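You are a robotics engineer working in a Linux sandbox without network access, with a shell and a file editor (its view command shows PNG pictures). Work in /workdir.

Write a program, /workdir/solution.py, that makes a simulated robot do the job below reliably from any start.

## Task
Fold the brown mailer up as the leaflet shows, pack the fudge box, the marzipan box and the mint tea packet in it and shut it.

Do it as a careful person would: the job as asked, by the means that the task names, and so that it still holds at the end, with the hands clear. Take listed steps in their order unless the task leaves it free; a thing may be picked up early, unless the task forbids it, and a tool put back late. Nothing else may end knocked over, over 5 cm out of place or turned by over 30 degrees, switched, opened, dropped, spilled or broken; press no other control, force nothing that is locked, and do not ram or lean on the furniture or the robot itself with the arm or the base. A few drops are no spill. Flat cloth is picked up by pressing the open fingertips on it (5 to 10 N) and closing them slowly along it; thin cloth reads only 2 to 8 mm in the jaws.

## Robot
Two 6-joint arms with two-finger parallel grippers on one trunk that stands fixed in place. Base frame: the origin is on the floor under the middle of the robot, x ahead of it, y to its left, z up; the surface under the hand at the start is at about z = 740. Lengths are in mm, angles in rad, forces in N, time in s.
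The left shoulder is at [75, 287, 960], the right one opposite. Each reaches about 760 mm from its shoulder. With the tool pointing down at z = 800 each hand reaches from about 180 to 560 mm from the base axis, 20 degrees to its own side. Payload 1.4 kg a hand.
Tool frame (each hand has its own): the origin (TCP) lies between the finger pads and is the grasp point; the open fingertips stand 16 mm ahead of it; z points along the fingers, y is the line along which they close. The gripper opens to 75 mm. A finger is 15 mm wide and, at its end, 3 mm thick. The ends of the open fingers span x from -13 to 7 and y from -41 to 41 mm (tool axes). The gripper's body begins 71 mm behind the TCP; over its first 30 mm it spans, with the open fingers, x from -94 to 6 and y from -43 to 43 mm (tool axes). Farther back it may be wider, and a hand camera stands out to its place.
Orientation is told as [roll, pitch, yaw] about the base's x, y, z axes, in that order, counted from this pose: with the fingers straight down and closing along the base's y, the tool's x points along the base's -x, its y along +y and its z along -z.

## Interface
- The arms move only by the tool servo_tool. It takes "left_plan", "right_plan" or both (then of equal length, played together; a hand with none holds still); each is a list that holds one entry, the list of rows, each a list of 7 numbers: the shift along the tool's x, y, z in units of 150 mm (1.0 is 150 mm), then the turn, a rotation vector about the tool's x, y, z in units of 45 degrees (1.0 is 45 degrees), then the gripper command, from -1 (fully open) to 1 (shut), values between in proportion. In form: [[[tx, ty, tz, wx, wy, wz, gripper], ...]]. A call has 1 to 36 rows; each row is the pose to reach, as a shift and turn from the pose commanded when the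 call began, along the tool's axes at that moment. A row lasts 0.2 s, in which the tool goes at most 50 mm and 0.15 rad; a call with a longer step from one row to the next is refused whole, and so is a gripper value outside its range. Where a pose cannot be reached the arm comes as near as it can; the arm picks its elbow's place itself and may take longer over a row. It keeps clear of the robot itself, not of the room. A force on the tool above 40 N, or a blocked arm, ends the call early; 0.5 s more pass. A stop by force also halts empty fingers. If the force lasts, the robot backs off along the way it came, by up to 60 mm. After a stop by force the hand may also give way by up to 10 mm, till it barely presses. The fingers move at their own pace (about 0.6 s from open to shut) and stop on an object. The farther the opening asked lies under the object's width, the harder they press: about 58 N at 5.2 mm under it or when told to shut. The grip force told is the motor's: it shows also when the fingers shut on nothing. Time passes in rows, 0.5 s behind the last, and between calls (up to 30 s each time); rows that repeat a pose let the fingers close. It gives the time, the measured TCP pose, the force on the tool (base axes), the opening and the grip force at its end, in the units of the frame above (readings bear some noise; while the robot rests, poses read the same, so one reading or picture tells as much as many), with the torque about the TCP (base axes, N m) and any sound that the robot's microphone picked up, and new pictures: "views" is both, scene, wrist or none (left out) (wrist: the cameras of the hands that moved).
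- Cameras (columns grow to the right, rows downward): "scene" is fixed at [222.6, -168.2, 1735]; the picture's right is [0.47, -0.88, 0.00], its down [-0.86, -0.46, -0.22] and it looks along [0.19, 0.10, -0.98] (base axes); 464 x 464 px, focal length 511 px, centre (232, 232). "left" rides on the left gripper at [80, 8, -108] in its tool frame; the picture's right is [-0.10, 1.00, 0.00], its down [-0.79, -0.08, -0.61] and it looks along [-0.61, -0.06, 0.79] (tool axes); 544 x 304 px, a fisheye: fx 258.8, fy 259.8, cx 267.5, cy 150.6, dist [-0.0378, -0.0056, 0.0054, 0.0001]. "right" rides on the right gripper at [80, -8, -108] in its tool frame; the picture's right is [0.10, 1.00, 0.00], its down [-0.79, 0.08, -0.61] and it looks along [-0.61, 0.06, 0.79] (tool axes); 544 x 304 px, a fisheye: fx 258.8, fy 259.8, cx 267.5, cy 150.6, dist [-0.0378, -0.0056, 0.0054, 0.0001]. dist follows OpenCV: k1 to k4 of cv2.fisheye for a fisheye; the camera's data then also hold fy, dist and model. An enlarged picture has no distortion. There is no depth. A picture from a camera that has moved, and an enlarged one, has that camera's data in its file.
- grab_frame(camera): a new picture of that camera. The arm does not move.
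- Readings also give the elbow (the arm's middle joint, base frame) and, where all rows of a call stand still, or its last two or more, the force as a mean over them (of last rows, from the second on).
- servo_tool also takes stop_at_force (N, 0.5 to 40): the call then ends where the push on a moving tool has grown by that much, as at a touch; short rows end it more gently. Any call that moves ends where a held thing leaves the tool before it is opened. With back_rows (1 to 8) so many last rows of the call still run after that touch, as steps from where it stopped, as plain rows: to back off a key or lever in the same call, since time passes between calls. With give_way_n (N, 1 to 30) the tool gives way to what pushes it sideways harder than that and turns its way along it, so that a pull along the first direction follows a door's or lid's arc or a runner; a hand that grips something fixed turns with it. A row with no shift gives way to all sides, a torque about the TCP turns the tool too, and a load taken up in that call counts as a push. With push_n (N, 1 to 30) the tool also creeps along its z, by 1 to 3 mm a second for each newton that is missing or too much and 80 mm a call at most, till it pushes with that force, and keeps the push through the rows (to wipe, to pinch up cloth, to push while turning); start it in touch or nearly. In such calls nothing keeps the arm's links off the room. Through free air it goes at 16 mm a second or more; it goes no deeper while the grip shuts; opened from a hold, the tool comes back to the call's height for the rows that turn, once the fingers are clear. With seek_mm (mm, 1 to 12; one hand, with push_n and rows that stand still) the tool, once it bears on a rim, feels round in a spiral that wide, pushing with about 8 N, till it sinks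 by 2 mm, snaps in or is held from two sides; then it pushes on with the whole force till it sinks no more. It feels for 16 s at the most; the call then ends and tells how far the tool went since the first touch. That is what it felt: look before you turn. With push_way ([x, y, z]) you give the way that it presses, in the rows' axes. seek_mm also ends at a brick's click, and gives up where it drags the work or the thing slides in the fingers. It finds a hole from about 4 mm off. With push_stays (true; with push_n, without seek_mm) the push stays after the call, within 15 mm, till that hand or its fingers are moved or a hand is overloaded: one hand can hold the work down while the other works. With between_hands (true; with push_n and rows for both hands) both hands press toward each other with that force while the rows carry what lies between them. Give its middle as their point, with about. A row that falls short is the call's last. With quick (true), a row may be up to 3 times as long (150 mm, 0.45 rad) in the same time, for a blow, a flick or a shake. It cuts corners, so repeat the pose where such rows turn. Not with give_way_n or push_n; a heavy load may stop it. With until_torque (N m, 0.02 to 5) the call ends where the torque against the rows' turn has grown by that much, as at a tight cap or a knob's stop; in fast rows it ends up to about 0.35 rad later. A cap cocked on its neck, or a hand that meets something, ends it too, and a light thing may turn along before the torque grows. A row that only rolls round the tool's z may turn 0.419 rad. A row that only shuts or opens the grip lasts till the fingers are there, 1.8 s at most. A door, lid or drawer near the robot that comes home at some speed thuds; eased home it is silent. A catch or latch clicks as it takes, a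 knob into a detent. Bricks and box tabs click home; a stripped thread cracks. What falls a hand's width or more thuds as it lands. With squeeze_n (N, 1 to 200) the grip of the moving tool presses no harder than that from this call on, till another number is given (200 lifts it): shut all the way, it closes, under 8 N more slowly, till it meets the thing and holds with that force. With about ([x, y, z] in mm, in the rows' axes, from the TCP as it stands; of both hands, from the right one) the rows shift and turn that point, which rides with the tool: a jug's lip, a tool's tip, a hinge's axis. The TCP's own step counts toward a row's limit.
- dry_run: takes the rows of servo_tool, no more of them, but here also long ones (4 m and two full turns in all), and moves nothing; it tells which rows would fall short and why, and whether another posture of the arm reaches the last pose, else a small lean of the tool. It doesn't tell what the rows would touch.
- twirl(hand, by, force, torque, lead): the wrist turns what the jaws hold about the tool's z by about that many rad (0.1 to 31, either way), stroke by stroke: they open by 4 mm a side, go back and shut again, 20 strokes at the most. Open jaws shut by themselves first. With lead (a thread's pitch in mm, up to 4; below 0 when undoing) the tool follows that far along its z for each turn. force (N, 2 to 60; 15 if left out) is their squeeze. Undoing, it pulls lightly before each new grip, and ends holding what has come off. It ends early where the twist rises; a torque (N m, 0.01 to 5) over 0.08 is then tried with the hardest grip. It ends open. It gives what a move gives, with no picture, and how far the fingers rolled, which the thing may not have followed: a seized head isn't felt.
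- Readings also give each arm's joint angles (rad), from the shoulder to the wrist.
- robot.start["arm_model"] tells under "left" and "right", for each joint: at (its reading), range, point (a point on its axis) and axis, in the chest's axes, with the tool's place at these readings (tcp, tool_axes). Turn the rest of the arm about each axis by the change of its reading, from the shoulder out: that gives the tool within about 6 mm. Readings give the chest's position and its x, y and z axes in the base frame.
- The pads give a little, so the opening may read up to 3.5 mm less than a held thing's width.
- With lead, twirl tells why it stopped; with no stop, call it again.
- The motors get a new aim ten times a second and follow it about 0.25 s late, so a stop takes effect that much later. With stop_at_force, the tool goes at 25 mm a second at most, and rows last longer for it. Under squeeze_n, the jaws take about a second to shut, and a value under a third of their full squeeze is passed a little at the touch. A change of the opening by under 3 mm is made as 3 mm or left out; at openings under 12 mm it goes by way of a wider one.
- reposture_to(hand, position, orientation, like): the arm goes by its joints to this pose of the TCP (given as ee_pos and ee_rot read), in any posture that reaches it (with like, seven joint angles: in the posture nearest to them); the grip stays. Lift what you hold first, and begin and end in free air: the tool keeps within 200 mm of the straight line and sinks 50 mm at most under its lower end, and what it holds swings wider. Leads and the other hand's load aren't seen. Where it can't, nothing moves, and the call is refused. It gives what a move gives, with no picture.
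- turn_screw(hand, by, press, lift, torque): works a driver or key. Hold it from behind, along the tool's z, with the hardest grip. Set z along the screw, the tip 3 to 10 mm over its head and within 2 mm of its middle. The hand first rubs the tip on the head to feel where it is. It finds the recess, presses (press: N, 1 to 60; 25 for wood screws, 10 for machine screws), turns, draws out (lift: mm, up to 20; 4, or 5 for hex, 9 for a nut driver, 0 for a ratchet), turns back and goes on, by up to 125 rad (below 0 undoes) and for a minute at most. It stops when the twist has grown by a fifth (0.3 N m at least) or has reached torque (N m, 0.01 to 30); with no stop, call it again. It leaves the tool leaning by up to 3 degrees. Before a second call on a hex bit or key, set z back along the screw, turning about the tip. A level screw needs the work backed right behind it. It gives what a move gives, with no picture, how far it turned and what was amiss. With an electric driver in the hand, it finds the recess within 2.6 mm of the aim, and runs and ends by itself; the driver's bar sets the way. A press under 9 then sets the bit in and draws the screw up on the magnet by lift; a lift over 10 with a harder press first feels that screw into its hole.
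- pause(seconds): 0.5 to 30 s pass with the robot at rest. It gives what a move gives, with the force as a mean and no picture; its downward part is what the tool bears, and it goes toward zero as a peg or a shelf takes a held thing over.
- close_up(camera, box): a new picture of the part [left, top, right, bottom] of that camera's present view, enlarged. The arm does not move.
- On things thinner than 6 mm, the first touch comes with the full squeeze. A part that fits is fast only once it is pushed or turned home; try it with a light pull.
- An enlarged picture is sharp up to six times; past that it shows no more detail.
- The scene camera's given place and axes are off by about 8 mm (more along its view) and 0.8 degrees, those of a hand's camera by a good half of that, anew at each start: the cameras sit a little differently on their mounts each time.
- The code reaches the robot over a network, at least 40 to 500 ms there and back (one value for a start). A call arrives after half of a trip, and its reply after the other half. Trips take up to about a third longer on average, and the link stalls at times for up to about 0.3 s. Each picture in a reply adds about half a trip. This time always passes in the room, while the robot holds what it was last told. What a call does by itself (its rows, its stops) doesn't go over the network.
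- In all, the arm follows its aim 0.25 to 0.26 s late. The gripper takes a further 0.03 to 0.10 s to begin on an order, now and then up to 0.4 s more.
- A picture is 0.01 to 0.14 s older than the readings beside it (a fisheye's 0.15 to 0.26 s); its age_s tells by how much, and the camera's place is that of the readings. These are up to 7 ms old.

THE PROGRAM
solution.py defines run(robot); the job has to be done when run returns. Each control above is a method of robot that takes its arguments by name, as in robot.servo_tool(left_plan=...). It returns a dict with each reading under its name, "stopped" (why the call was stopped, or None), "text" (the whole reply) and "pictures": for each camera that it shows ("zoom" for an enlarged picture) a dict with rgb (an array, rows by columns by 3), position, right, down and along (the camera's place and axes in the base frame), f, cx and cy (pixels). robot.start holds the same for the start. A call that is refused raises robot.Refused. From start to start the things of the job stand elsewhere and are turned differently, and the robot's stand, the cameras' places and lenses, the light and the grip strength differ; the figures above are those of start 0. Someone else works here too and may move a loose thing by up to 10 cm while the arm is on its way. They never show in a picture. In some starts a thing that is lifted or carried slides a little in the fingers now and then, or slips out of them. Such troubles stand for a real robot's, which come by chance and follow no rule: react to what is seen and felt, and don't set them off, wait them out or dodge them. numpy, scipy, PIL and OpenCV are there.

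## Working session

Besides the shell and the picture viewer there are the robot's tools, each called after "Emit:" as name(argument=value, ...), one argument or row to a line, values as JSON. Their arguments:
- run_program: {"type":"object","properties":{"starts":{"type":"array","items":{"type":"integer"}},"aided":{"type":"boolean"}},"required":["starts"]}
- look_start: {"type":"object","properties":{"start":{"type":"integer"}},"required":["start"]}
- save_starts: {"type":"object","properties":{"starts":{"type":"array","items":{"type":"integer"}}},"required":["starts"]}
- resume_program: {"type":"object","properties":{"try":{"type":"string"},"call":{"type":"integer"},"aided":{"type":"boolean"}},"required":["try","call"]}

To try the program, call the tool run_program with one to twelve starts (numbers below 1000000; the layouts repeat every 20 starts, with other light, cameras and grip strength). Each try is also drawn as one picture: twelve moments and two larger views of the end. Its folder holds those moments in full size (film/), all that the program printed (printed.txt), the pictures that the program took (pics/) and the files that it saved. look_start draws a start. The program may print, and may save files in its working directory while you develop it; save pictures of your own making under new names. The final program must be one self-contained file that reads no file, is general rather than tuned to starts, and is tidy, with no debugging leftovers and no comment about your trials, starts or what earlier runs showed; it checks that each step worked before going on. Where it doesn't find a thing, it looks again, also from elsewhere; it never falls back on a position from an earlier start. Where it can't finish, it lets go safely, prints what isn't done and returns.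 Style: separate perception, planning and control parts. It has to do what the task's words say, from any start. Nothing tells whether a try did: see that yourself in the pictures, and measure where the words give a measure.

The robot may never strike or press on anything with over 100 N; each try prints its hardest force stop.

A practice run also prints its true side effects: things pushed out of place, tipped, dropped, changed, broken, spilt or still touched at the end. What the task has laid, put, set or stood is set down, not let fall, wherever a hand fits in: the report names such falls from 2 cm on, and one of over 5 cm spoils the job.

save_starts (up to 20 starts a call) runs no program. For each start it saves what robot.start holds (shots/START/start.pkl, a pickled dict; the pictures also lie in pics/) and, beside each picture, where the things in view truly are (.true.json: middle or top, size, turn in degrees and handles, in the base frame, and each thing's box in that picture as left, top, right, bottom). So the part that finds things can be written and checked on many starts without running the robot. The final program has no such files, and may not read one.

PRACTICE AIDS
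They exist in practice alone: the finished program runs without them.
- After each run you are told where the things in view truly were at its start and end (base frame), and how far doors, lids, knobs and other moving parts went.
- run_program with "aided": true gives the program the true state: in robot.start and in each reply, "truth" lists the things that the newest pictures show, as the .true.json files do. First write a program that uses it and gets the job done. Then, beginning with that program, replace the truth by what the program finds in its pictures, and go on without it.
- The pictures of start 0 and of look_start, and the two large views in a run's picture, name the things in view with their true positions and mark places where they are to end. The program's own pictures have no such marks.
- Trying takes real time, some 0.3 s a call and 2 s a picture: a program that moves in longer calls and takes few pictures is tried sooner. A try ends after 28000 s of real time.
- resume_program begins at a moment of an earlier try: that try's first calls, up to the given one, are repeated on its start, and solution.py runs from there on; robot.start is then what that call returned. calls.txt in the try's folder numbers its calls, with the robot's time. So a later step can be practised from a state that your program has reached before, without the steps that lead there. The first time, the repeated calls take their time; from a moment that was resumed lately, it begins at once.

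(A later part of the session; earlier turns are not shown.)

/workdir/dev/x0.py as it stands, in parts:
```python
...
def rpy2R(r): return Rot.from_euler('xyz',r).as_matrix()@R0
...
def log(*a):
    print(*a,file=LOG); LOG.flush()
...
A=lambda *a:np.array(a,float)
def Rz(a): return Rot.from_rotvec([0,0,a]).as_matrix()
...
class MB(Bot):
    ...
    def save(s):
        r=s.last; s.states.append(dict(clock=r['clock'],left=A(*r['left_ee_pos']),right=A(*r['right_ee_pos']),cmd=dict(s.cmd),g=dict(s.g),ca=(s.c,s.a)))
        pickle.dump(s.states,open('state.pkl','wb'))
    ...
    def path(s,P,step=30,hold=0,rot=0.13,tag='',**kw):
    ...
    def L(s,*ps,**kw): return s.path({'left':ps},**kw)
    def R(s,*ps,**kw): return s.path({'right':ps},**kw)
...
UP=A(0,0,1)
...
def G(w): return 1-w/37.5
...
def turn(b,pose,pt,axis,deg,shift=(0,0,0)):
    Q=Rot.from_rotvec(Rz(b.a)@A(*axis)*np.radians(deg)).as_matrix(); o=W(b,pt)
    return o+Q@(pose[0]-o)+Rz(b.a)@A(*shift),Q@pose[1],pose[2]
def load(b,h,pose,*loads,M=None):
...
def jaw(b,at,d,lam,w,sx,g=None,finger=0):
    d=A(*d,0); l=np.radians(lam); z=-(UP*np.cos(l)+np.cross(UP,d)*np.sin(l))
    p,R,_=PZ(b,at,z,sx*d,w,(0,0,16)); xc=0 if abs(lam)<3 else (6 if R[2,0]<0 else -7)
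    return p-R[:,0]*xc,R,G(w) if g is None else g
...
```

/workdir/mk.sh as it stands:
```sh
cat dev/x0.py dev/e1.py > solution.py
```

Emit:
run_program(
  starts=[5],
  aided=true,
)

```text
start 5: the program ran to its end; ended at 49 s after 18 calls; force stops 0; side effects: none; picture: runs/032_start5/film.png
truly, at the start (base frame, mm): brown mailer middle [386.0, 24.0, 741.0], turned -97.0 degrees; fudge box middle [598.0, 234.0, 749.0], turned -13.0 degrees; brown mailer inside top [390.0, 23.0, 743.0], turned -97.0 degrees; marzipan box middle [415.0, -254.0, 749.0], turned -15.0 degrees; mint tea packet middle [544.0, -218.0, 749.0], turned 103.0 degrees; waste strainer middle [361.0, 481.0, 765.0], turned -90.0 degrees; waste bowl middle [361.0, 571.0, 780.0], turned -90.0 degrees; brown mailer right inner wall middle [362.0, -169.0, 741.0], turned to 0.0 degrees (shut 90.0, open 0.0); brown mailer right front ear middle [283.0, -80.0, 741.0], turned to -0.0 degrees (shut 90.0, open 0.0); brown mailer right wall top middle [366.0, -135.0, 741.0], turned to 0.0 degrees (shut 90.0, open 0.0); brown mailer right outer wall middle [370.0, -100.0, 741.0], turned to -0.0 degrees (shut 90.0, open 0.0); thumb screw middle [451.0, 481.0, 779.0], turned -90.0 degrees; brown mailer right back ear middle [460.0, -103.0, 741.0], turned to 0.0 degrees (shut 90.0, open 0.0); waste gasket middle [451.0, 571.0, 765.0], turned -90.0 degrees; brown mailer front wall middle [297.0, 35.0, 741.0], turned to 0.0 degrees (shut 90.0, open 0.0); long slat middle [461.0, -353.0, 770.0], turned -180.0 degrees
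truly, at the end (base frame, mm): brown mailer middle [408.0, 23.0, 742.0], turned -97.0 degrees; fudge box middle [598.0, 234.0, 749.0], turned -13.0 degrees; brown mailer inside top [412.0, 22.0, 743.0], turned -97.0 degrees; marzipan box middle [415.0, -254.0, 749.0], turned -15.0 degrees; mint tea packet middle [544.0, -218.0, 749.0], turned 103.0 degrees; brown mailer front wall middle [319.0, 33.0, 742.0], turned to 0.0 degrees (shut 90.0, open 0.0); brown mailer right front ear middle [306.0, -82.0, 742.0], turned to 0.3 degrees (shut 90.0, open 0.0); brown mailer right outer wall middle [394.0, -102.0, 742.0], turned to 0.1 degrees (shut 90.0, open 0.0); brown mailer left front ear middle [333.0, 149.0, 742.0], turned to 0.3 degrees (shut 90.0, open 0.0); brown mailer right wall top middle [389.0, -136.0, 742.0], turned to -0.0 degrees (shut 90.0, open 0.0); brown mailer left outer wall middle [423.0, 147.0, 742.0], turned to 0.0 degrees (shut 90.0, open 0.0); brown mailer back wall middle [498.0, 12.0, 742.0], turned to -0.0 degrees (shut 90.0, open 0.0); brown mailer right inner wall middle [385.0, -170.0, 742.0], turned to -0.0 degrees (shut 90.0, open 0.0); brown mailer right back ear middle [483.0, -103.0, 742.0], turned to 0.0 degrees (shut 90.0, open 0.0); brown mailer left wall top middle [427.0, 181.0, 742.0], turned to -0.0 degrees (shut 90.0, open 0.0); brown mailer left back ear middle [511.0, 127.0, 742.0], turned to 0.0 degrees (shut 90.0, open 0.0)
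truly, parts that move: brown mailer right inner wall turns from 90 (shut) to 0 (open) degrees: 0 at the start, 0 to 0 on the way, -0 at the end; brown mailer right front ear turns from 90 (shut) to 0 (open) degrees: -0 at the start, -0 to 0.3 on the way, 0.3 at the end; brown mailer right wall top turns from 90 (shut) to 0 (open) degrees: 0 at the start, 0 to 0 on the way, -0 at the end; brown mailer right outer wall turns from 90 (shut) to 0 (open) degrees: -0 at the start, -0 to 0.2 on the way, 0.1 at the end; brown mailer right back ear turns from 90 (shut) to 0 (open) degrees: 0 at the start, 0 to 0 on the way, 0 at the end; brown mailer front wall turns from 90 (shut) to 0 (open) degrees: 0 at the start, 0 to 0 on the way, 0 at the end; brown mailer left front ear turns from 90 (shut) to 0 (open) degrees: -0 at the start, -0 to 0.3 on the way, 0.3 at the end; brown mailer left outer wall turns from 90 (shut) to 0 (open) degrees: -0 at the start, -0 to 0.2 on the way, 0 at the end
```

```bash
cd /workdir; ./lg "" 200
```

```text
1 L[-151 363 242] r2 F[0 0 -2] w75/0
2 R[-93 -28 65] r1 F[-1 -1 1] w75/0
3 R[-91 -27 17] r1 F[-1 0 3] w75/0
4 R[-98 -34 -3] r7 F[5 -3 30] w74/0
5 R[-104 -34 -4] r6 F[0 0 30] w56/10 M[382 24 742]-8 t0
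6 R[-72 -26 11] r6 F[3 0 15] w1/0 M[380 25 742]-8 t0
7 R[-89 -26 34] r1 F[4 4 -3] w75/0 M[382 24 742]-7 t0
8 R[-91 -27 19] r1 F[3 5 -2] w75/0
9 R[-94 -31 1] r5 F[-2 -1 27] w74/0
10 R[-82 -29 2] r5 F[-7 -2 28] w0/40 M[399 24 742]-7 t0
11 R[-81 -27 5] r4 F[-6 -2 14] w0/40 M[399 24 742]-7 t0
12 R[-71 -25 9] r7 F[-9 -2 11] w0/40 M[406 23 742]-7 t0
13 R[-69 -25 10] r8 F[-10 -2 10] w0/40 M[407 23 742]-7 t0 margin 0.01 [0.6 1.4 0.7 1.5 0.8 -0.9]
14 R[-65 -24 11] r9 F[-8 -3 12] w0/40 M[407 23 742]-7 t0 margin -9 [0.6 1.5 0.6 1.6 0.7 -1]
15 R[-71 -26 11] r8 F[2 2 13] w0/40 M[407 23 742]-7 t0
17 R[-74 -33 5] r4 F[1 1 8] w0/40 M[408 23 742]-7 t0
18 R[-59 -22 94] r1 F[-1 0 -4] w30/0 M[408 23 742]-7 t0
```

```bash
cd /workdir; ls runs/032_start5/pics runs/031_start5/pics | head -40; python3 - <<'E'
from PIL import Image
import glob
fs=[sorted(glob.glob('runs/030_start5/pics/*right.png'))[3],sorted(glob.glob('runs/031_start5/pics/*right.png'))[1],sorted(glob.glob('runs/032_start5/pics/*right.png'))[1]]
M=Image.new('RGB',(1000,1200))
for i,f in enumerate(fs):
    M.paste(Image.open(f).crop((170,80,370,160)).resize((1000,400),Image.LANCZOS),(0,400*i))
M.save('tmp/a.png')
E
```

```text
runs/031_start5/pics:
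000_left.json
000_left.png
000_right.json
000_right.png
000_scene.json
000_scene.png
006_right.json
006_right.png
008_right.json
008_right.png
011_right.json
011_right.png
015_right.json
015_right.png
017_right.json
017_right.png
018_right.json
018_right.png
019_right.json
019_right.png
020_right.json
020_right.png
022_right.json
022_right.png
025_right.json
025_right.png
026_right.json
026_right.png

runs/032_start5/pics:
000_left.json
000_left.png
000_right.json
000_right.png
000_scene.json
000_scene.png
006_right.json
006_right.png
008_right.json
```

View /workdir/tmp/a.png

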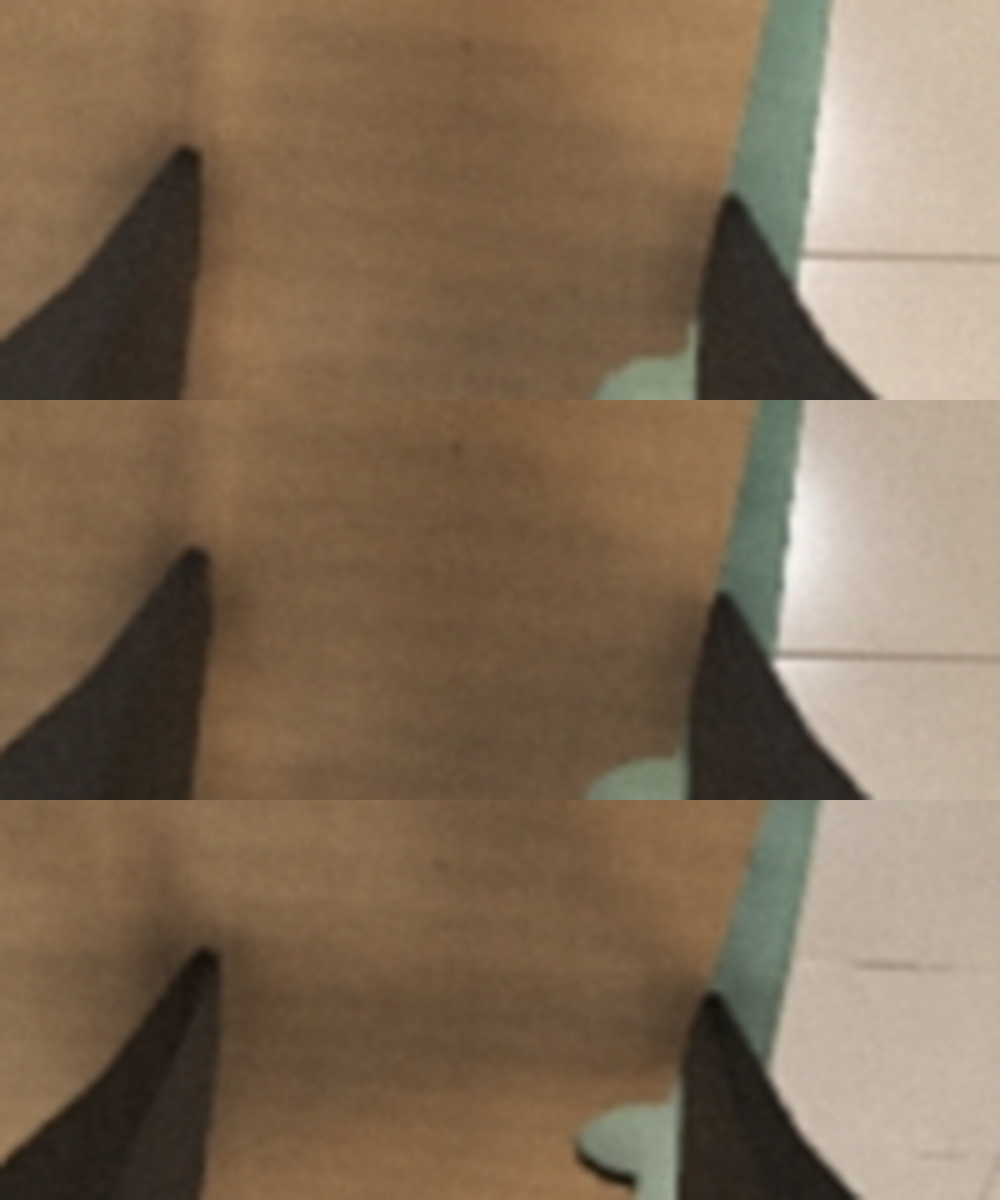

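```bash
cd /workdir; cat > dev/e1.py <<'E'
def main(robot,B):
    b=MB(robot); P=b.P; B.append(b)
    h='right'
    b.path({'left':[(A(280,400,1000),rpy2R([0,0,0.4]),-1)]})
    H=A(-59,0,3); D=A(-1,0,0); ax=np.cross(D,UP); mv=lambda *p,**k: b.path({h:p},**k)
    J=lambda dz,g=None: turn(b,jaw(b,H+D*22+UP*dz,(-1,0),0,75,1,g),H,ax,-2.5)
    press=lambda p,T,N=25: load(b,h,p,(-N*UP,H-D*15),(T*UP,H+D*60))
    mv(J(60))
    for sq in (4,7,12):
        mv(J(8),step=20,hold=1,views='wrist')
        mv(J(0),press(J(-3),-3),step=5,hold=1,views='wrist')
        r=mv(press(J(-3,1),-3),hold=4,views='wrist',squeeze_n=sq)
        for i in range(2):
            r=robot.pause(seconds=2); log('w',r['right_width'],r['right_finger_force'])
        mv(press(J(-3,1),-3),hold=1,views='wrist')
        mv(J(-1,G(r['right_width']+6)),J(8,G(r['right_width']+6)),hold=1)
E
sh mk.sh
```

```text
(no output)
```

Emit:
run_program(
  starts=[5],
  aided=true,
)

```text
start 5: the program ran to its end; ended at 56 s after 23 calls; force stops 0; side effects: gift box front is still touched; picture: runs/033_start5/film.png
truly, at the start (base frame, mm): brown mailer middle [386.0, 24.0, 741.0], turned -97.0 degrees; fudge box middle [598.0, 234.0, 749.0], turned -13.0 degrees; brown mailer inside top [390.0, 23.0, 743.0], turned -97.0 degrees; marzipan box middle [415.0, -254.0, 749.0], turned -15.0 degrees; mint tea packet middle [544.0, -218.0, 749.0], turned 103.0 degrees; waste strainer middle [361.0, 481.0, 765.0], turned -90.0 degrees; waste bowl middle [361.0, 571.0, 780.0], turned -90.0 degrees; brown mailer right inner wall middle [362.0, -169.0, 741.0], turned to 0.0 degrees (shut 90.0, open 0.0); brown mailer right front ear middle [283.0, -80.0, 741.0], turned to -0.0 degrees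 (shut 90.0, open 0.0); brown mailer right wall top middle [366.0, -135.0, 741.0], turned to 0.0 degrees (shut 90.0, open 0.0); brown mailer right outer wall middle [370.0, -100.0, 741.0], turned to -0.0 degrees (shut 90.0, open 0.0); thumb screw middle [451.0, 481.0, 779.0], turned -90.0 degrees; brown mailer right back ear middle [460.0, -103.0, 741.0], turned to 0.0 degrees (shut 90.0, open 0.0); waste gasket middle [451.0, 571.0, 765.0], turned -90.0 degrees; brown mailer front wall middle [297.0, 35.0, 741.0], turned to 0.0 degrees (shut 90.0, open 0.0); long slat middle [461.0, -353.0, 770.0], turned -180.0 degrees
truly, at the end (base frame, mm): brown mailer middle [383.0, 24.0, 742.0], turned -98.0 degrees; fudge box middle [598.0, 234.0, 749.0], turned -13.0 degrees; brown mailer inside top [387.0, 24.0, 743.0], turned -98.0 degrees; marzipan box middle [415.0, -254.0, 749.0], turned -15.0 degrees; mint tea packet middle [544.0, -218.0, 749.0], turned 103.0 degrees; brown mailer front wall middle [294.0, 36.0, 742.0], turned to -0.0 degrees (shut 90.0, open 0.0); brown mailer left front ear middle [310.0, 151.0, 742.0], turned to 0.0 degrees (shut 90.0, open 0.0); brown mailer right front ear middle [280.0, -79.0, 742.0], turned to 0.0 degrees (shut 90.0, open 0.0); brown mailer left outer wall middle [400.0, 148.0, 742.0], turned to 0.0 degrees (shut 90.0, open 0.0); brown mailer right outer wall middle [367.0, -100.0, 742.0], turned to 0.0 degrees (shut 90.0, open 0.0); brown mailer back wall middle [473.0, 12.0, 742.0], turned to 0.0 degrees (shut 90.0, open 0.0); brown mailer left wall top middle [404.0, 183.0, 742.0], turned to 0.0 degrees (shut 90.0, open 0.0); brown mailer right wall top middle [362.0, -134.0, 742.0], turned to -0.0 degrees (shut 90.0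, open 0.0); brown mailer left back ear middle [487.0, 128.0, 742.0], turned to 0.0 degrees (shut 90.0, open 0.0); brown mailer right back ear middle [457.0, -102.0, 742.0], turned to 0.0 degrees (shut 90.0, open 0.0); brown mailer left inner wall middle [409.0, 217.0, 742.0], turned to -0.0 degrees (shut 90.0, open 0.0)
truly, parts that move: brown mailer right inner wall turns from 90 (shut) to 0 (open) degrees: 0 at the start, 0 to 0 on the way, 0 at the end; brown mailer right front ear turns from 90 (shut) to 0 (open) degrees: -0 at the start, -0 to -0 on the way, 0 at the end; brown mailer right wall top turns from 90 (shut) to 0 (open) degrees: 0 at the start, 0 to 0 on the way, -0 at the end; brown mailer right outer wall turns from 90 (shut) to 0 (open) degrees: -0 at the start, -0 to -0 on the way, 0 at the end; brown mailer right back ear turns from 90 (shut) to 0 (open) degrees: 0 at the start, 0 to 0 on the way, 0 at the end; brown mailer front wall turns from 90 (shut) to 0 (open) degrees: 0 at the start, 0 to 0.1 on the way, -0 at the end; brown mailer left front ear turns from 90 (shut) to 0 (open) degrees: -0 at the start, -0 to -0 on the way, 0 at the end; brown mailer left outer wall turns from 90 (shut) to 0 (open) degrees: -0 at the start, -0 to -0 on the way, 0 at the end
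```

```bash
cd /workdir; ./lg "" 200; cat > tmp/crop.py <<'E'
import sys,glob
from PIL import Image
run=sorted(glob.glob('/workdir/runs/*'))[-1]; cam=sys.argv[1]; box=eval(sys.argv[2]); sc=float(sys.argv[3]); cols=int(sys.argv[4])
fs=sorted(glob.glob(run+'/pics/*%s.png'%cam))[1:]
if len(sys.argv)>5: fs=[fs[int(i)] for i in sys.argv[5:]]
w,h=int((box[2]-box[0])*sc),int((box[3]-box[1])*sc)
M=Image.new('RGB',(w*cols,h*((len(fs)+cols-1)//cols)))
for i,f in enumerate(fs): M.paste(Image.open(f).crop(box).resize((w,h),Image.LANCZOS),(w*(i%cols),h*(i//cols)))
M.save('/workdir/tmp/a.png')
E
python3 tmp/crop.py right "(170,85,370,165)" 1.7 4
```

```text
1 L[-151 363 242] r2 F[0 0 -2] w75/0
2 R[-87 -2 64] r2 F[-4 -6 -0] w75/0
3 R[-83 0 12] r1 F[-1 0 3] w75/0 M[386 24 741]-7 t0
4 R[-90 -3 -3] r3 F[5 3 30] w74/0 M[386 24 741]-7 t0
5 R[-94 -4 -3] r3 F[2 3 30] w63/4 M[383 24 742]-7 t0 w 62.8 4.4 w 62.4 4.0
8 R[-94 -4 -3] r3 F[1 2 30] w62/4 M[383 24 742]-7 t0
9 R[-84 0 7] r1 F[0 0 -2] w69/0
10 R[-83 -1 7] r1 F[3 6 -3] w74/0 M[384 24 742]-7 t0
11 R[-89 -4 -3] r4 F[3 -1 28] w74/0 M[384 24 742]-7 t0
12 R[-94 -4 -4] r3 F[0 -1 30] w62/7 M[382 25 742]-7 t0 w 62.4 6.8 w 62.4 5.8
15 R[-94 -4 -3] r3 F[0 1 30] w62/6 M[381 25 742]-7 t0
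16 R[-83 0 7] r1 F[0 2 -4] w68/0
17 R[-83 0 8] r1 F[3 8 -2] w75/0 M[384 25 742]-8 t0
18 R[-89 -5 -3] r4 F[4 -1 30] w74/0 M[384 25 742]-8 t0
19 R[-94 -5 -4] r3 F[1 1 31] w59/9 M[381 25 742]-8 t0 w 59.3 8.7 w 59.3 8.4
22 R[-94 -5 -4] r3 F[0 0 31] w59/9 M[381 25 742]-8 t0
23 R[-85 -1 6] r1 F[3 6 -3] w65/0
```

View /workdir/tmp/a.png

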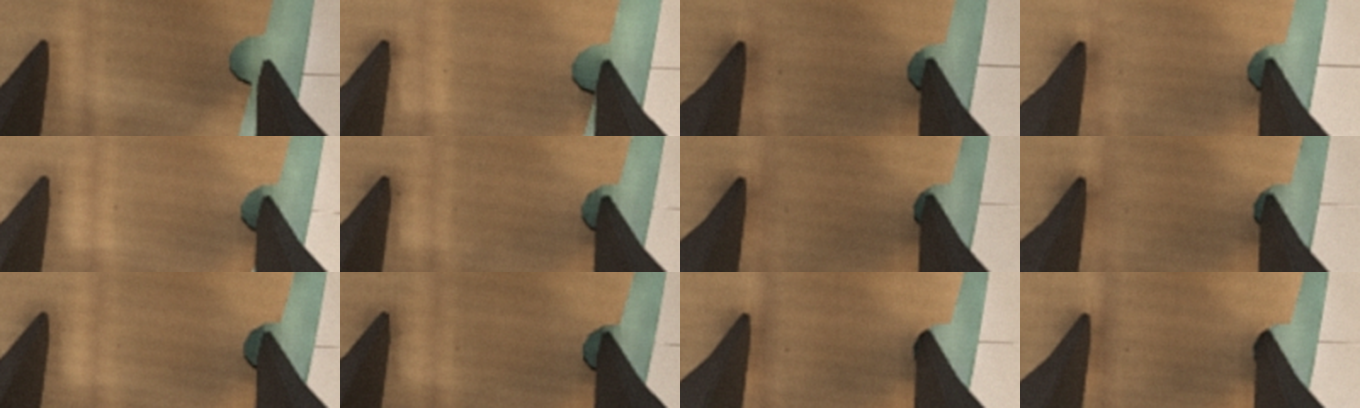

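```bash
cd /workdir
cat > dev/e1.py <<'E'
def main(robot,B):
    b=MB(robot,(385,22),-7.5); P=b.P; B.append(b)
    h='right'
    H=A(-59,-30,1.5); J=lambda z,lam,w,g=None: jaw(b,A(-59,-30,z),(-1,0),lam,w,1,g)
    b.R(J(12,0,40),J(15,22,40),hold=1,views='wrist')
    g=J(12,22,0)
    b.R(g,hold=3,squeeze_n=200,views='wrist')
    for ts in ((0,),(10,20,30),(40,),(50,)):
        b.R(*[load(b,h,turn(b,g,H,(0,1,0),t),(-10*UP,H),M=(0,0.3,0)) for t in ts],hold=1,views='wrist')
    robot.pause(seconds=6)
    b.R(*[turn(b,g,H,(0,1,0),t) for t in (40,20,0)],hold=1,views='wrist')
    b.R(J(12,22,40),J(100,22,40),hold=1,views='wrist')
    b.path({'right':[(A(280,-400,1000),rpy2R([0,0,-0.4]),-1)]},views='scene')
E
sh mk.sh; sed -n 10,13p runs/031_start5/calls.txt
```

```text
10 28.3 s servo_tool
11 33.5 s servo_tool
12 34.9 s servo_tool
13 36.3 s servo_tool
```

Emit:
resume_program(
  try="031_start5",
  call=12,
  aided=true,
)

```text
start 5: the program ran to its end; ended at 58 s after 10 calls; force stops 0; side effects: none; picture: runs/034_start5/film.png
truly, at the start (base frame, mm): brown mailer middle [386.0, 24.0, 741.0], turned -97.0 degrees; fudge box middle [598.0, 234.0, 749.0], turned -13.0 degrees; brown mailer inside top [390.0, 23.0, 743.0], turned -97.0 degrees; marzipan box middle [415.0, -254.0, 749.0], turned -15.0 degrees; mint tea packet middle [544.0, -218.0, 749.0], turned 103.0 degrees; waste strainer middle [361.0, 481.0, 765.0], turned -90.0 degrees; waste bowl middle [361.0, 571.0, 780.0], turned -90.0 degrees; brown mailer right inner wall middle [362.0, -169.0, 741.0], turned to 0.0 degrees (shut 90.0, open 0.0); brown mailer right front ear middle [283.0, -80.0, 741.0], turned to -0.0 degrees (shut 90.0, open 0.0); brown mailer right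 wall top middle [366.0, -135.0, 741.0], turned to 0.0 degrees (shut 90.0, open 0.0); brown mailer right outer wall middle [370.0, -100.0, 741.0], turned to -0.0 degrees (shut 90.0, open 0.0); thumb screw middle [451.0, 481.0, 779.0], turned -90.0 degrees; brown mailer right back ear middle [460.0, -103.0, 741.0], turned to 0.0 degrees (shut 90.0, open 0.0); waste gasket middle [451.0, 571.0, 765.0], turned -90.0 degrees; brown mailer front wall middle [297.0, 35.0, 741.0], turned to 0.0 degrees (shut 90.0, open 0.0); long slat middle [461.0, -353.0, 770.0], turned -180.0 degrees
truly, at the end (base frame, mm): brown mailer middle [378.0, 29.0, 742.0], turned -98.0 degrees; fudge box middle [598.0, 234.0, 749.0], turned -13.0 degrees; brown mailer inside top [382.0, 28.0, 743.0], turned -98.0 degrees; marzipan box middle [415.0, -254.0, 749.0], turned -15.0 degrees; mint tea packet middle [544.0, -218.0, 749.0], turned 103.0 degrees; waste strainer middle [361.0, 481.0, 765.0], turned -90.0 degrees; thumb screw middle [451.0, 481.0, 779.0], turned -90.0 degrees; waste bowl middle [361.0, 571.0, 780.0], turned -90.0 degrees; short slat middle [461.0, -393.0, 770.0], turned -180.0 degrees; long slat middle [461.0, -433.0, 770.0], turned -180.0 degrees; long slat middle [461.0, -353.0, 770.0], turned -180.0 degrees; short slat middle [461.0, -473.0, 770.0], turned -180.0 degrees; slat stand middle [461.0, -413.0, 752.0], turned -90.0 degrees; waste gasket middle [451.0, 571.0, 765.0], turned -90.0 degrees; brown mailer left inner wall middle [403.0, 221.0, 742.0], turned to 0.0 degrees (shut 90.0, open 0.0); brown mailer left front ear middle [330.0, 153.0, 771.0], turned to -1.0 degrees (shut 90.0, open 0.0)
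truly, parts that move: brown mailer right inner wall turns from 90 (shut) to 0 (open) degrees: 0 at the start, 0 to 0 on the way, -0 at the end; brown mailer right front ear turns from 90 (shut) to 0 (open) degrees: -0 at the start, -6.7 to -0 on the way, -1 at the end; brown mailer right wall top turns from 90 (shut) to 0 (open) degrees: 0 at the start, 0 to 0 on the way, 0 at the end; brown mailer right outer wall turns from 90 (shut) to 0 (open) degrees: -0 at the start, -0 to 0.1 on the way, 0 at the end; brown mailer right back ear turns from 90 (shut) to 0 (open) degrees: 0 at the start, 0 to 0 on the way, 0 at the end; brown mailer front wall turns from 90 (shut) to 0 (open) degrees: 0 at the start, 0 to 139.2 on the way, 81.5 at the end; brown mailer left front ear turns from 90 (shut) to 0 (open) degrees: -0 at the start, -6.7 to -0 on the way, -1 at the end; brown mailer left outer wall turns from 90 (shut) to 0 (open) degrees: -0 at the start, -0 to 0.1 on the way, 0 at the end
```

```bash
cd /workdir; ./lg "" 200
```

```text
resume 1.0 031_
13 R[-61 -30 15] r2 F[3 4 -2] w41/0 M[407 20 742]-8 t0 fW=44
14 R[-47 -22 21] r3 F[0 -2 12] w2/52 M[404 25 741]-9 t0 fW=83
15 R[-48 -23 19] r6 F[2 1 20] w2/52 M[404 25 741]-9 t0 fW=83
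16 R[-40 -23 18] r2 F[7 -5 28] w2/52 M[404 25 742]-9 t0 fW=114
17 R[-51 -19 21] r7 F[3 -1 21] w2/52 M[383 29 741]-10 t0 fW=129
18 R[-48 -17 20] r8 F[3 -1 21] w2/52 Lfear=-4 M[381 30 741]-10 t0 Rfear=-4 fW=139
20 R[-82 -29 22] r6 F[-2 -7 24] w2/52 Lfear=-1 M[361 26 742]-6 t0 Rfear=-1 fW=94
21 R[-59 -23 100] r1 F[0 0 -4] w40/0 Lfear=-1 M[378 29 742]-8 t0 Rfear=-1 fW=82
22 R[-47 -431 243] r1 F[-5 2 -3] w75/0 Lfear=-1 M[378 29 742]-8 t0
```

```bash
cd /workdir
cat >> dev/x0.py <<'E'
def pinch(b,h,hinge,d,L,sx,top,N=25,hold=15,gap=6):
    H=A(*hinge,3); D=A(*d,0); ax=np.cross(D,UP); mv=lambda *p,**k: b.path({h:p},**k)
    J=lambda dz,w,s: turn(b,jaw(b,H+D*s+UP*dz,d,0,w,sx),H,ax,-2.5)
    s0=L+gap-37.5; w1=L+4; s1=L-w1/2
    mv(J(60,75,s0)); mv(J(10,75,s0),step=20,hold=1)
    mv(J(0,75,s0),load(b,h,J(-3,75,s0),(-14*UP,H),(-6*UP,H+D*L)),step=5,hold=1,squeeze_n=200)
    mv(load(b,h,J(-3,w1,s1),(-20*UP-6*D,H),(-4*UP,H+D*L)),hold=2,views='wrist')
    R=lambda t,w,dz=-3: turn(b,J(0,w,s1),H,ax,t,UP*dz)
    press=lambda t,w: load(b,h,R(t,w),(-N*UP,H),(min(3,t/5)*UP,H+D*L))
    mv(press(4,w1),press(8,w1-3),press(12,w1-3),press(16,w1-6),step=6,hold=1,views='wrist')
    mv(*[press(t,0) for t in np.arange(20,top+1,5)],step=6,hold=hold,views='wrist',squeeze_n=12)
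    mv(R(top-5,75,8),R(top-15,75,15),hold=1,views='wrist',squeeze_n=200)
def take(b,h,hinge,d,span,sx,lam,N=15,z=0,end=0):
    H=A(*hinge,3+z); D=A(*d,0); mv=lambda *p,**k: b.path({h:p},**k)
    w=min(75,span+16); J=lambda s,dz,w,g=None: jaw(b,H+D*s+UP*dz,d,lam,w,sx,g)
    press=lambda p: load(b,h,p,(-N*UP,H))
    mv(J(span/2,15,w),step=20,hold=1); mv(J(span/2,0,w),press(J(span/2,-3,w)),step=5,hold=1)
    mv(*[press(J(s/2,-3,s)) for s in np.r_[np.arange(span-4,end,-7),end]],step=20,hold=2,views='wrist',squeeze_n=200)
E
cat > dev/e1.py <<'E'
def main(robot,B):
    b=MB(robot,(378,29),-8); P=b.P; B.append(b)
    h='left'
    pinch(b,h,(92,89.8),(0,1),54,1,50)
    take(b,h,(85,89.8),(0,1),50,1,-25,end=14)
    J=lambda w: jaw(b,A(84,89.8,28),(0,1),-25,w,1)
    b.L(J(14),step=10,hold=1); b.L(J(0),hold=2,views='wrist')
    g=J(0); H=A(59,89.8,1.5); at=lambda t: turn(b,g,H,(0,-1,0),t)
    for ts in ((0,),(10,),(20,),(30,40),(50,60,67)):
        b.L(*[load(b,h,at(t),(-12*UP,H),M=(0,-0.3,0)) for t in ts],hold=1,views='wrist')
    tcp=Rz(b.a).T@(at(67)[0]-b.c)
    def sl(t):
        p=at(t); return load(b,h,(p[0],at(67)[1],1),(-22*UP,Rz(b.a).T@(p[0]-b.c)))
    b.L(sl(67),sl(75),sl(85),sl(92),step=5,hold=3,squeeze_n=15,views='wrist')
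    b.L(sl(92),hold=3,squeeze_n=200,views='both')
E
sh mk.sh
```

```text
(no output)
```

Emit:
resume_program(
  try="034_start5",
  call=22,
  aided=true,
)

```text
start 5: the program ran to its end; ended at 74 s after 7 calls; force stops 0; side effects: gift box back is still touched; gift box left back ear is still touched; picture: runs/035_start5/film.png
truly, at the start (base frame, mm): brown mailer middle [386.0, 24.0, 741.0], turned -97.0 degrees; fudge box middle [598.0, 234.0, 749.0], turned -13.0 degrees; brown mailer inside top [390.0, 23.0, 743.0], turned -97.0 degrees; marzipan box middle [415.0, -254.0, 749.0], turned -15.0 degrees; mint tea packet middle [544.0, -218.0, 749.0], turned 103.0 degrees; waste strainer middle [361.0, 481.0, 765.0], turned -90.0 degrees; waste bowl middle [361.0, 571.0, 780.0], turned -90.0 degrees; brown mailer right inner wall middle [362.0, -169.0, 741.0], turned to 0.0 degrees (shut 90.0, open 0.0); brown mailer right front ear middle [283.0, -80.0, 741.0], turned to -0.0 degrees (shut 90.0, open 0.0); brown mailer right wall top middle [366.0, -135.0, 741.0], turned to 0.0 degrees (shut 90.0, open 0.0); brown mailer right outer wall middle [370.0, -100.0, 741.0], turned to -0.0 degrees (shut 90.0, open 0.0); thumb screw middle [451.0, 481.0, 779.0], turned -90.0 degrees; brown mailer right back ear middle [460.0, -103.0, 741.0], turned to 0.0 degrees (shut 90.0, open 0.0); waste gasket middle [451.0, 571.0, 765.0], turned -90.0 degrees; brown mailer front wall middle [297.0, 35.0, 741.0], turned to 0.0 degrees (shut 90.0, open 0.0); long slat middle [461.0, -353.0, 770.0], turned -180.0 degrees
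truly, at the end (base frame, mm): brown mailer middle [346.0, 67.0, 742.0], turned -101.0 degrees; fudge box middle [598.0, 234.0, 749.0], turned -13.0 degrees; brown mailer inside top [350.0, 67.0, 743.0], turned -101.0 degrees; marzipan box middle [415.0, -254.0, 749.0], turned -15.0 degrees; mint tea packet middle [544.0, -218.0, 749.0], turned 103.0 degrees; brown mailer left back ear middle [456.0, 164.0, 744.0], turned to 6.0 degrees (shut 90.0, open 0.0); brown mailer left lid wing middle [543.0, 136.0, 742.0], turned to 0.6 degrees (shut 90.0, open 0.0); brown mailer left outer wall middle [370.0, 190.0, 742.0], turned to 0.0 degrees (shut 90.0, open 0.0); brown mailer back wall middle [435.0, 50.0, 741.0], turned to 0.0 degrees (shut 90.0, open 0.0); brown mailer left wall top middle [377.0, 224.0, 742.0], turned to 0.0 degrees (shut 90.0, open 0.0); brown mailer left inner wall middle [383.0, 258.0, 742.0], turned to 0.0 degrees (shut 90.0, open 0.0); brown mailer lid middle [522.0, 33.0, 741.0], turned to 0.0 degrees (shut 90.0, open 0.0); brown mailer left front ear middle [305.0, 194.0, 771.0], turned to -1.0 degrees (shut 90.0, open 0.0); brown mailer front wall middle [283.0, 80.0, 772.0], turned to 81.0 degrees (shut 90.0, open 0.0); brown mailer tuck flap middle [606.0, 17.0, 742.0], turned to 0.0 degrees (shut 90.0, open 0.0); brown mailer right back ear middle [411.0, -64.0, 742.0], turned to 0.0 degrees (shut 90.0, open 0.0)
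truly, parts that move: brown mailer right inner wall turns from 90 (shut) to 0 (open) degrees: 0 at the start, 0 to 0 on the way, -0 at the end; brown mailer right front ear turns from 90 (shut) to 0 (open) degrees: -0 at the start, -6.7 to -0 on the way, -1 at the end; brown mailer right wall top turns from 90 (shut) to 0 (open) degrees: 0 at the start, 0 to 0 on the way, 0 at the end; brown mailer right outer wall turns from 90 (shut) to 0 (open) degrees: -0 at the start, -0 to -0 on the way, 0 at the end; brown mailer right back ear turns from 90 (shut) to 0 (open) degrees: 0 at the start, 0 to 0 on the way, 0 at the end; brown mailer front wall turns from 90 (shut) to 0 (open) degrees: 0 at the start, 0 to 139.2 on the way, 81 at the end; brown mailer left front ear turns from 90 (shut) to 0 (open) degrees: 0 at the start, -6.7 to 0 on the way, -1 at the end; brown mailer back wall turns from 90 (shut) to 0 (open) degrees: -0 at the start, -0 to -0 on the way, 0 at the end
```

```bash
cd /workdir; ./lg "" 200
```

```text
resume 0.0 034_
23 L[96 115 62] r1 F[-8 1 0] w75/0
24 L[92 114 14] r1 F[0 0 2] w75/0
25 L[91 115 -2] r2 F[2 0 22] w75/0
26 L[90 113 -3] r2 F[4 5 26] w60/12 Lfear=-1 M[377 31 742]-8 t0 fW=81
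27 L[92 116 6] r3 F[-1 2 26] w52/0 Lbear=16 Lfear=-1 Lwing=1 M[377 29 742]-8 t0 fW=81 margin -9 [0.5 1.5 0.3 1.4 2 0.5] margin -9 [0.5 1.7 0 1.7 2 0.5] margin -9 [0.6 1.7 0 1.7 2.1 0.5] margin -9 [0.6
28 L[56 132 16] r0 F[7 -6 -1] w23/0 stopped in row 19 (left hand): the held thing left the tool; the commanded pose is now the measured one Lbear=14 Lfear=-1 Lwing=1 M[345 66 742]-10 t0 fW=81 {'stoppe
29 L[62 141 33] r21 F[-6 5 13] w74/0 Lbear=6 Lfear=-1 Lwing=1 M[346 67 742]-11 t0 fW=81 {'left hand out of reach, approached as far as the arm can': 'row 1 (row 1: joint 4 at its end (1 is at the shou
```

```bash
cd /workdir; cat tmp/tab.py | head -30; python3 tmp/tab.py; cat tmp/tops.py
```

```text
import json,glob,numpy as np,pickle
for s in range(20):
    T={}
    for f in glob.glob(f'shots/{s}/pics/*.true.json'):
        for t in json.load(open(f))['things']: T[t['name']]=t
    m=T.get('brown mailer'); st=pickle.load(open(f'shots/{s}/start.pkl','rb'))
    print(s,m['centre'],m['size'],m['yaw'],T.get('brown mailer inside',{}).get('size'),'chest',st['chest position'],'cam',st['pictures']['scene']['position'],st['pictures']['scene']['f'], st['left_ee_pos'],st['right_ee_pos'])
    for n in ['fudge box','marzipan box','mint tea packet']:
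        if n in T: print('     ',n,T[n]['centre'],T[n]['size'],T[n]['yaw'])
    print('    others',[ (n,t.get('centre')) for n,t in T.items() if 'mailer' not in n and n not in ['fudge box','marzipan box','mint tea packet']])
0 [307.0, -45.0, 741.0] [186.0, 118.0, 3.0] -65.0 [142.0, 91.0] chest [0.1, -0.1, 959.9] cam [ 222.6 -168.2 1735. ] 510.8 [262.4, 74.5, 1015.8] [307.4, -249.0, 1021.0]
      fudge box [508.0, 228.0, 749.0] [82.0, 42.0, 18.0] -31.0
      marzipan box [251.0, -256.0, 749.0] [78.0, 36.0, 18.0] -16.0
      mint tea packet [545.0, -277.0, 749.0] [74.0, 44.0, 18.0] 94.0
    others [('long slat', [361.0, -403.0, 770.0])]
1 [379.0, 29.0, 741.0] [186.0, 118.0, 3.0] -77.0 [142.0, 91.0] chest [0.2, -0.0, 960.0] cam [ 118.  -262.6 2052.2] 637.4 [304.5, 142.6, 982.7] [287.9, -169.1, 1017.1]
      fudge box [516.0, 246.0, 749.0] [82.0, 42.0, 18.0] -25.0
      marzipan box [363.0, -273.0, 749.0] [78.0, 36.0, 18.0] 38.0
      mint tea packet [530.0, -155.0, 749.0] [74.0, 44.0, 18.0] 134.0
    others []
2 [343.0, 41.0, 741.0] [186.0, 118.0, 3.0] -59.0 [142.0, 91.0] chest [0.1, 0.2, 959.9] cam [ 218.8  -71.6 1737.5] 492.1 [350.9, 181.7, 952.0] [318.1, -103.1, 952.6]
      fudge box [593.0, 267.0, 749.0] [82.0, 42.0, 18.0] -36.0
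      marzipan box [282.0, -226.0, 749.0] [78.0, 36.0, 18.0] 26.0
      mint tea packet [597.0, -202.0, 749.0] [74.0, 44.0, 18.0] -40.0
    others []
3 [354.0, 169.0, 741.0] [186.0, 118.0, 3.0] -89.0 [142.0, 91.0] chest [-0.1, -0.0, 960.1] cam [ 207.5  -12.1 1698.4] 534.6 [297.8, 259.6, 951.5] [270.1, -51.7, 951.6]
      fudge box [527.0, 356.0, 749.0] [82.0, 42.0, 18.0] -118.0
      marzipan box [283.0, -158.0, 749.0] [78.0, 36.0, 18.0] 78.0
      mint tea packet [540.0, -65.0, 749.0] [74.0, 44.0, 18.0] 156.0
    others []
4 [273.0, -35.0, 741.0] [186.0, 118.0, 3.0] -98.0 [142.0, 91.0] chest [0.1, -0.1, 960.0] cam [ 187.5 -291.  1695.5] 440.1 [327.0, 79.6, 951.7] [324.3, -226.5, 1004.9]
      fudge box [462.0, 206.0, 749.0] [82.0, 42.0, 18.0] -149.0
      marzipan box [268.0, -323.0, 749.0] [78.0, 36.0, 18.0] 18.0
      mint tea packet [535.0, -264.0, 749.0] [74.0, 44.0, 18.0] -9.0
    others []
5 [386.0, 24.0, 741.0] [186.0, 118.0, 3.0] -97.0 [142.0, 91.0] chest [0.0, 0.1, 960.2] cam [ 316.7  -61.8 1738.6] 433.9 [267.7, 447.0, 970.8] [299.0, -148.7, 987.5]
      fudge box [598.0, 234.0, 749.0] [82.0, 42.0, 18.0] -13.0
      marzipan box [415.0, -254.0, 749.0] [78.0, 36.0, 18.0] -15.0
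      mint tea packet [544.0, -218.0, 749.0] [74.0, 44.0, 18.0] 103.0
    others [('waste strainer', [361.0, 481.0, 765.0]), ('waste bowl', [361.0, 571.0, 780.0]), ('thumb screw', [451.0, 481.0, 779.0]), ('waste gasket', [451.0, 571.0, 765.0]), ('long slat', [461.0, -353.0, 770.0])]
6 [379.0, 117.0, 741.0] [186.0, 118.0, 3.0] -91.0 [142.0, 91.0] chest [-0.0, 0.3, 959.9] cam [ 126.6 -253.4 1989.3] 637.4 [349.4, 186.5, 951.7] [270.4, -45.5, 951.9]
      fudge box [489.0, 316.0, 749.0] [82.0, 42.0, 18.0] -178.0
      marzipan box [330.0, -158.0, 749.0] [78.0, 36.0, 18.0] -39.0
      mint tea packet [574.0, -136.0, 749.0] [74.0, 44.0, 18.0] 32.0
    others []
7 [377.0, -80.0, 741.0] [186.0, 118.0, 3.0] -100.0 [142.0, 91.0] chest [0.2, 0.1, 960.0] cam [ 282.2 -235.2 1712. ] 576.4 [268.6, 48.8, 1003.6] [304.5, -252.1, 1012.8]
      fudge box [580.0, 123.0, 749.0] [82.0, 42.0, 18.0] 114.0
      marzipan box [288.0, -367.0, 749.0] [78.0, 36.0, 18.0] 175.0
      mint tea packet [508.0, -307.0, 749.0] [74.0, 44.0, 18.0] 89.0
    others [('long slat', [411.0, -453.0, 770.0])]
8 [378.0, 103.0, 741.0] [186.0, 118.0, 3.0] -75.0 [142.0, 91.0] chest [-0.0, -0.0, 959.9] cam [ 295.5  -75.8 1677.8] 494.8 [313.8, 242.5, 951.3] [271.7, -39.0, 951.6]
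      fudge box [491.0, 356.0, 749.0] [82.0, 42.0, 18.0] -148.0
      marzipan box [360.0, -174.0, 749.0] [78.0, 36.0, 18.0] 133.0
      mint tea packet [566.0, -54.0, 749.0] [74.0, 44.0, 18.0] -12.0
    others []
9 [409.0, 113.0, 741.0] [186.0, 118.0, 3.0] -93.0 [142.0, 91.0] chest [0.0, -0.0, 960.0] cam [ 298.4  164.2 1711.3] 381.9 [306.0, 132.9, 990.3] [317.9, -105.3, 987.5]
      fudge box [565.0, 299.0, 749.0] [82.0, 42.0, 18.0] -146.0
      marzipan box [415.0, -169.0, 749.0] [78.0, 36.0, 18.0] -38.0
      mint tea packet [585.0, -213.0, 749.0] [74.0, 44.0, 18.0] -86.0
    others []
10 [364.0, 125.0, 741.0] [186.0, 118.0, 3.0] -120.0 [142.0, 91.0] chest [0.1, 0.1, 959.9] cam [ 141.6 -153.2 1664.3] 479.8 [357.3, 172.0, 951.7] [325.7, -78.4, 952.2]
      fudge box [589.0, 270.0, 749.0] [82.0, 42.0, 18.0] -163.0
      marzipan box [470.0, -220.0, 749.0] [78.0, 36.0, 18.0] 108.0
      mint tea packet [611.0, -172.0, 749.0] [74.0, 44.0, 18.0] 5.0
    others []
11 [304.0, 7.0, 741.0] [186.0, 118.0, 3.0] -108.0 [142.0, 91.0] chest [-0.1, 0.1, 960.1] cam [ 201.6  -78.  1720.5] 386.8 [319.5, 100.8, 951.7] [357.4, -169.3, 952.1]
      fudge box [536.0, 249.0, 749.0] [82.0, 42.0, 18.0] 174.0
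      marzipan box [294.0, -283.0, 749.0] [78.0, 36.0, 18.0] 28.0
      mint tea packet [545.0, -217.0, 749.0] [74.0, 44.0, 18.0] 127.0
    others []
12 [315.0, 97.0, 741.0] [186.0, 118.0, 3.0] -89.0 [142.0, 91.0] chest [0.1, -0.0, 959.9] cam [ 227.8 -211.3 1662.4] 414.4 [298.7, 150.5, 973.7] [325.3, -77.5, 952.3]
      fudge box [535.0, 305.0, 749.0] [82.0, 42.0, 18.0] -120.0
      marzipan box [308.0, -214.0, 749.0] [78.0, 36.0, 18.0] 102.0
      mint tea packet [496.0, -128.0, 749.0] [74.0, 44.0, 18.0] -164.0
    others []
13 [328.0, 97.0, 741.0] [186.0, 118.0, 3.0] -97.0 [142.0, 91.0] chest [0.0, 0.0, 960.1] cam [ 254.4 -258.9 1647.9] 446.7 [308.0, 129.7, 989.1] [317.1, -109.5, 951.8]
      fudge box [485.0, 295.0, 749.0] [82.0, 42.0, 18.0] 16.0
      marzipan box [394.0, -239.0, 749.0] [78.0, 36.0, 18.0] -155.0
      mint tea packet [445.0, -132.0, 749.0] [74.0, 44.0, 18.0] 156.0
    others [('long slat', [361.0, -303.0, 770.0])]
14 [377.0, 0.0, 741.0] [186.0, 118.0, 3.0] -91.0 [142.0, 91.0] chest [0.0, -0.0, 959.9] cam [ 129.4  869.4 1659.9] 637.4 [327.8, 74.3, 951.9] [282.3, -178.4, 1010.5]
      fudge box [493.0, 189.0, 749.0] [82.0, 42.0, 18.0] -62.0
      marzipan box [529.0, -185.0, 749.0] [78.0, 36.0, 18.0] 147.0
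      mint tea packet [635.0, -224.0, 749.0] [74.0, 44.0, 18.0] 154.0
    others []
15 [287.0, 115.0, 741.0] [186.0, 118.0, 3.0] -102.0 [142.0, 91.0] chest [-0.1, 0.1, 960.0] cam [ 194.3  -46.9 1710.7] 512.6 [298.0, 155.5, 982.7] [272.9, -35.6, 998.1]
      fudge box [471.0, 314.0, 749.0] [82.0, 42.0, 18.0] -77.0
      marzipan box [359.0, -109.0, 749.0] [78.0, 36.0, 18.0] -67.0
      mint tea packet [455.0, -166.0, 749.0] [74.0, 44.0, 18.0] -180.0
    others []
16 [295.0, 8.0, 741.0] [186.0, 118.0, 3.0] -90.0 [142.0, 91.0] chest [-0.0, 0.1, 960.0] cam [  18.5 -293.4 2037.6] 637.4 [309.3, 126.8, 951.8] [356.2, -172.1, 951.8]
      fudge box [430.0, 204.0, 749.0] [82.0, 42.0, 18.0] -57.0
      marzipan box [438.0, -231.0, 749.0] [78.0, 36.0, 18.0] 13.0
      mint tea packet [538.0, -221.0, 749.0] [74.0, 44.0, 18.0] -44.0
    others []
17 [408.0, -32.0, 741.0] [186.0, 118.0, 3.0] -55.0 [142.0, 91.0] chest [-0.1, -0.1, 960.0] cam [ 240.8 -171.2 1845.7] 508.7 [317.6, 106.2, 951.7] [253.2, -467.3, 1014.5]
      fudge box [329.0, 350.0, 749.0] [82.0, 42.0, 18.0] 2.0
      marzipan box [629.0, -128.0, 749.0] [78.0, 36.0, 18.0] 79.0
      mint tea packet [623.0, -234.0, 749.0] [74.0, 44.0, 18.0] -176.0
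    others [('short slat', [411.0, -343.0, 770.0]), ('long slat', [411.0, -383.0, 770.0])]
18 [300.0, 17.0, 741.0] [186.0, 118.0, 3.0] -105.0 [142.0, 91.0] chest [-0.1, -0.1, 959.9] cam [  -4.7 -189.4 1804.1] 586.2 [309.1, 126.4, 986.4] [328.2, -522.8, 951.3]
      fudge box [450.0, 346.0, 749.0] [82.0, 42.0, 18.0] 5.0
      marzipan box [438.0, -219.0, 749.0] [78.0, 36.0, 18.0] 7.0
      mint tea packet [623.0, -167.0, 749.0] [74.0, 44.0, 18.0] -157.0
    others [('short slat', [411.0, -343.0, 770.0]), ('long slat', [411.0, -383.0, 770.0]), ('slat stand', [411.0, -363.0, 752.0])]
19 [313.0, 92.0, 741.0] [186.0, 118.0, 3.0] -63.0 [142.0, 91.0] chest [0.1, -0.1, 960.1] cam [  42.4  642.4 1432.1] 433.3 [301.8, 142.8, 979.8] [320.6, -95.4, 978.7]
      fudge box [516.0, 329.0, 749.0] [82.0, 42.0, 18.0] 91.0
      marzipan box [465.0, -176.0, 749.0] [78.0, 36.0, 18.0] 3.0
      mint tea packet [355.0, -215.0, 749.0] [74.0, 44.0, 18.0] -143.0
    others []
import pickle,json,glob,sys,numpy as np,cv2
ims=[]
for s in map(int,sys.argv[1:]):
    st=pickle.load(open(f'shots/{s}/start.pkl','rb')); p=st['pictures']['scene']
    X,Y=np.meshgrid(np.arange(900,100,-2.),np.arange(600,-500,-2.),indexing='ij')
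    P=np.stack([X,Y,0*X+742],-1)-p['position']; z=P@p['along']
    im=cv2.remap(p['rgb'],(P@p['right']/z*p['f']+p['cx']-.5).astype('f4'),(P@p['down']/z*p['f']+p['cy']-.5).astype('f4'),cv2.INTER_CUBIC)
    for x in range(200,900,100): cv2.line(im,(0,(900-x)//2),(12,(900-x)//2),(255,255,0)); cv2.putText(im,str(x),(14,(900-x)//2+4),0,.35,(255,255,0))
    cv2.putText(im,str(s),(500,25),0,.8,(255,0,0),2); ims.append(im)
cv2.imwrite('tmp/a.png',np.vstack([np.hstack(ims[i:i+3]) for i in range(0,len(ims),3)])[...,::-1])
```

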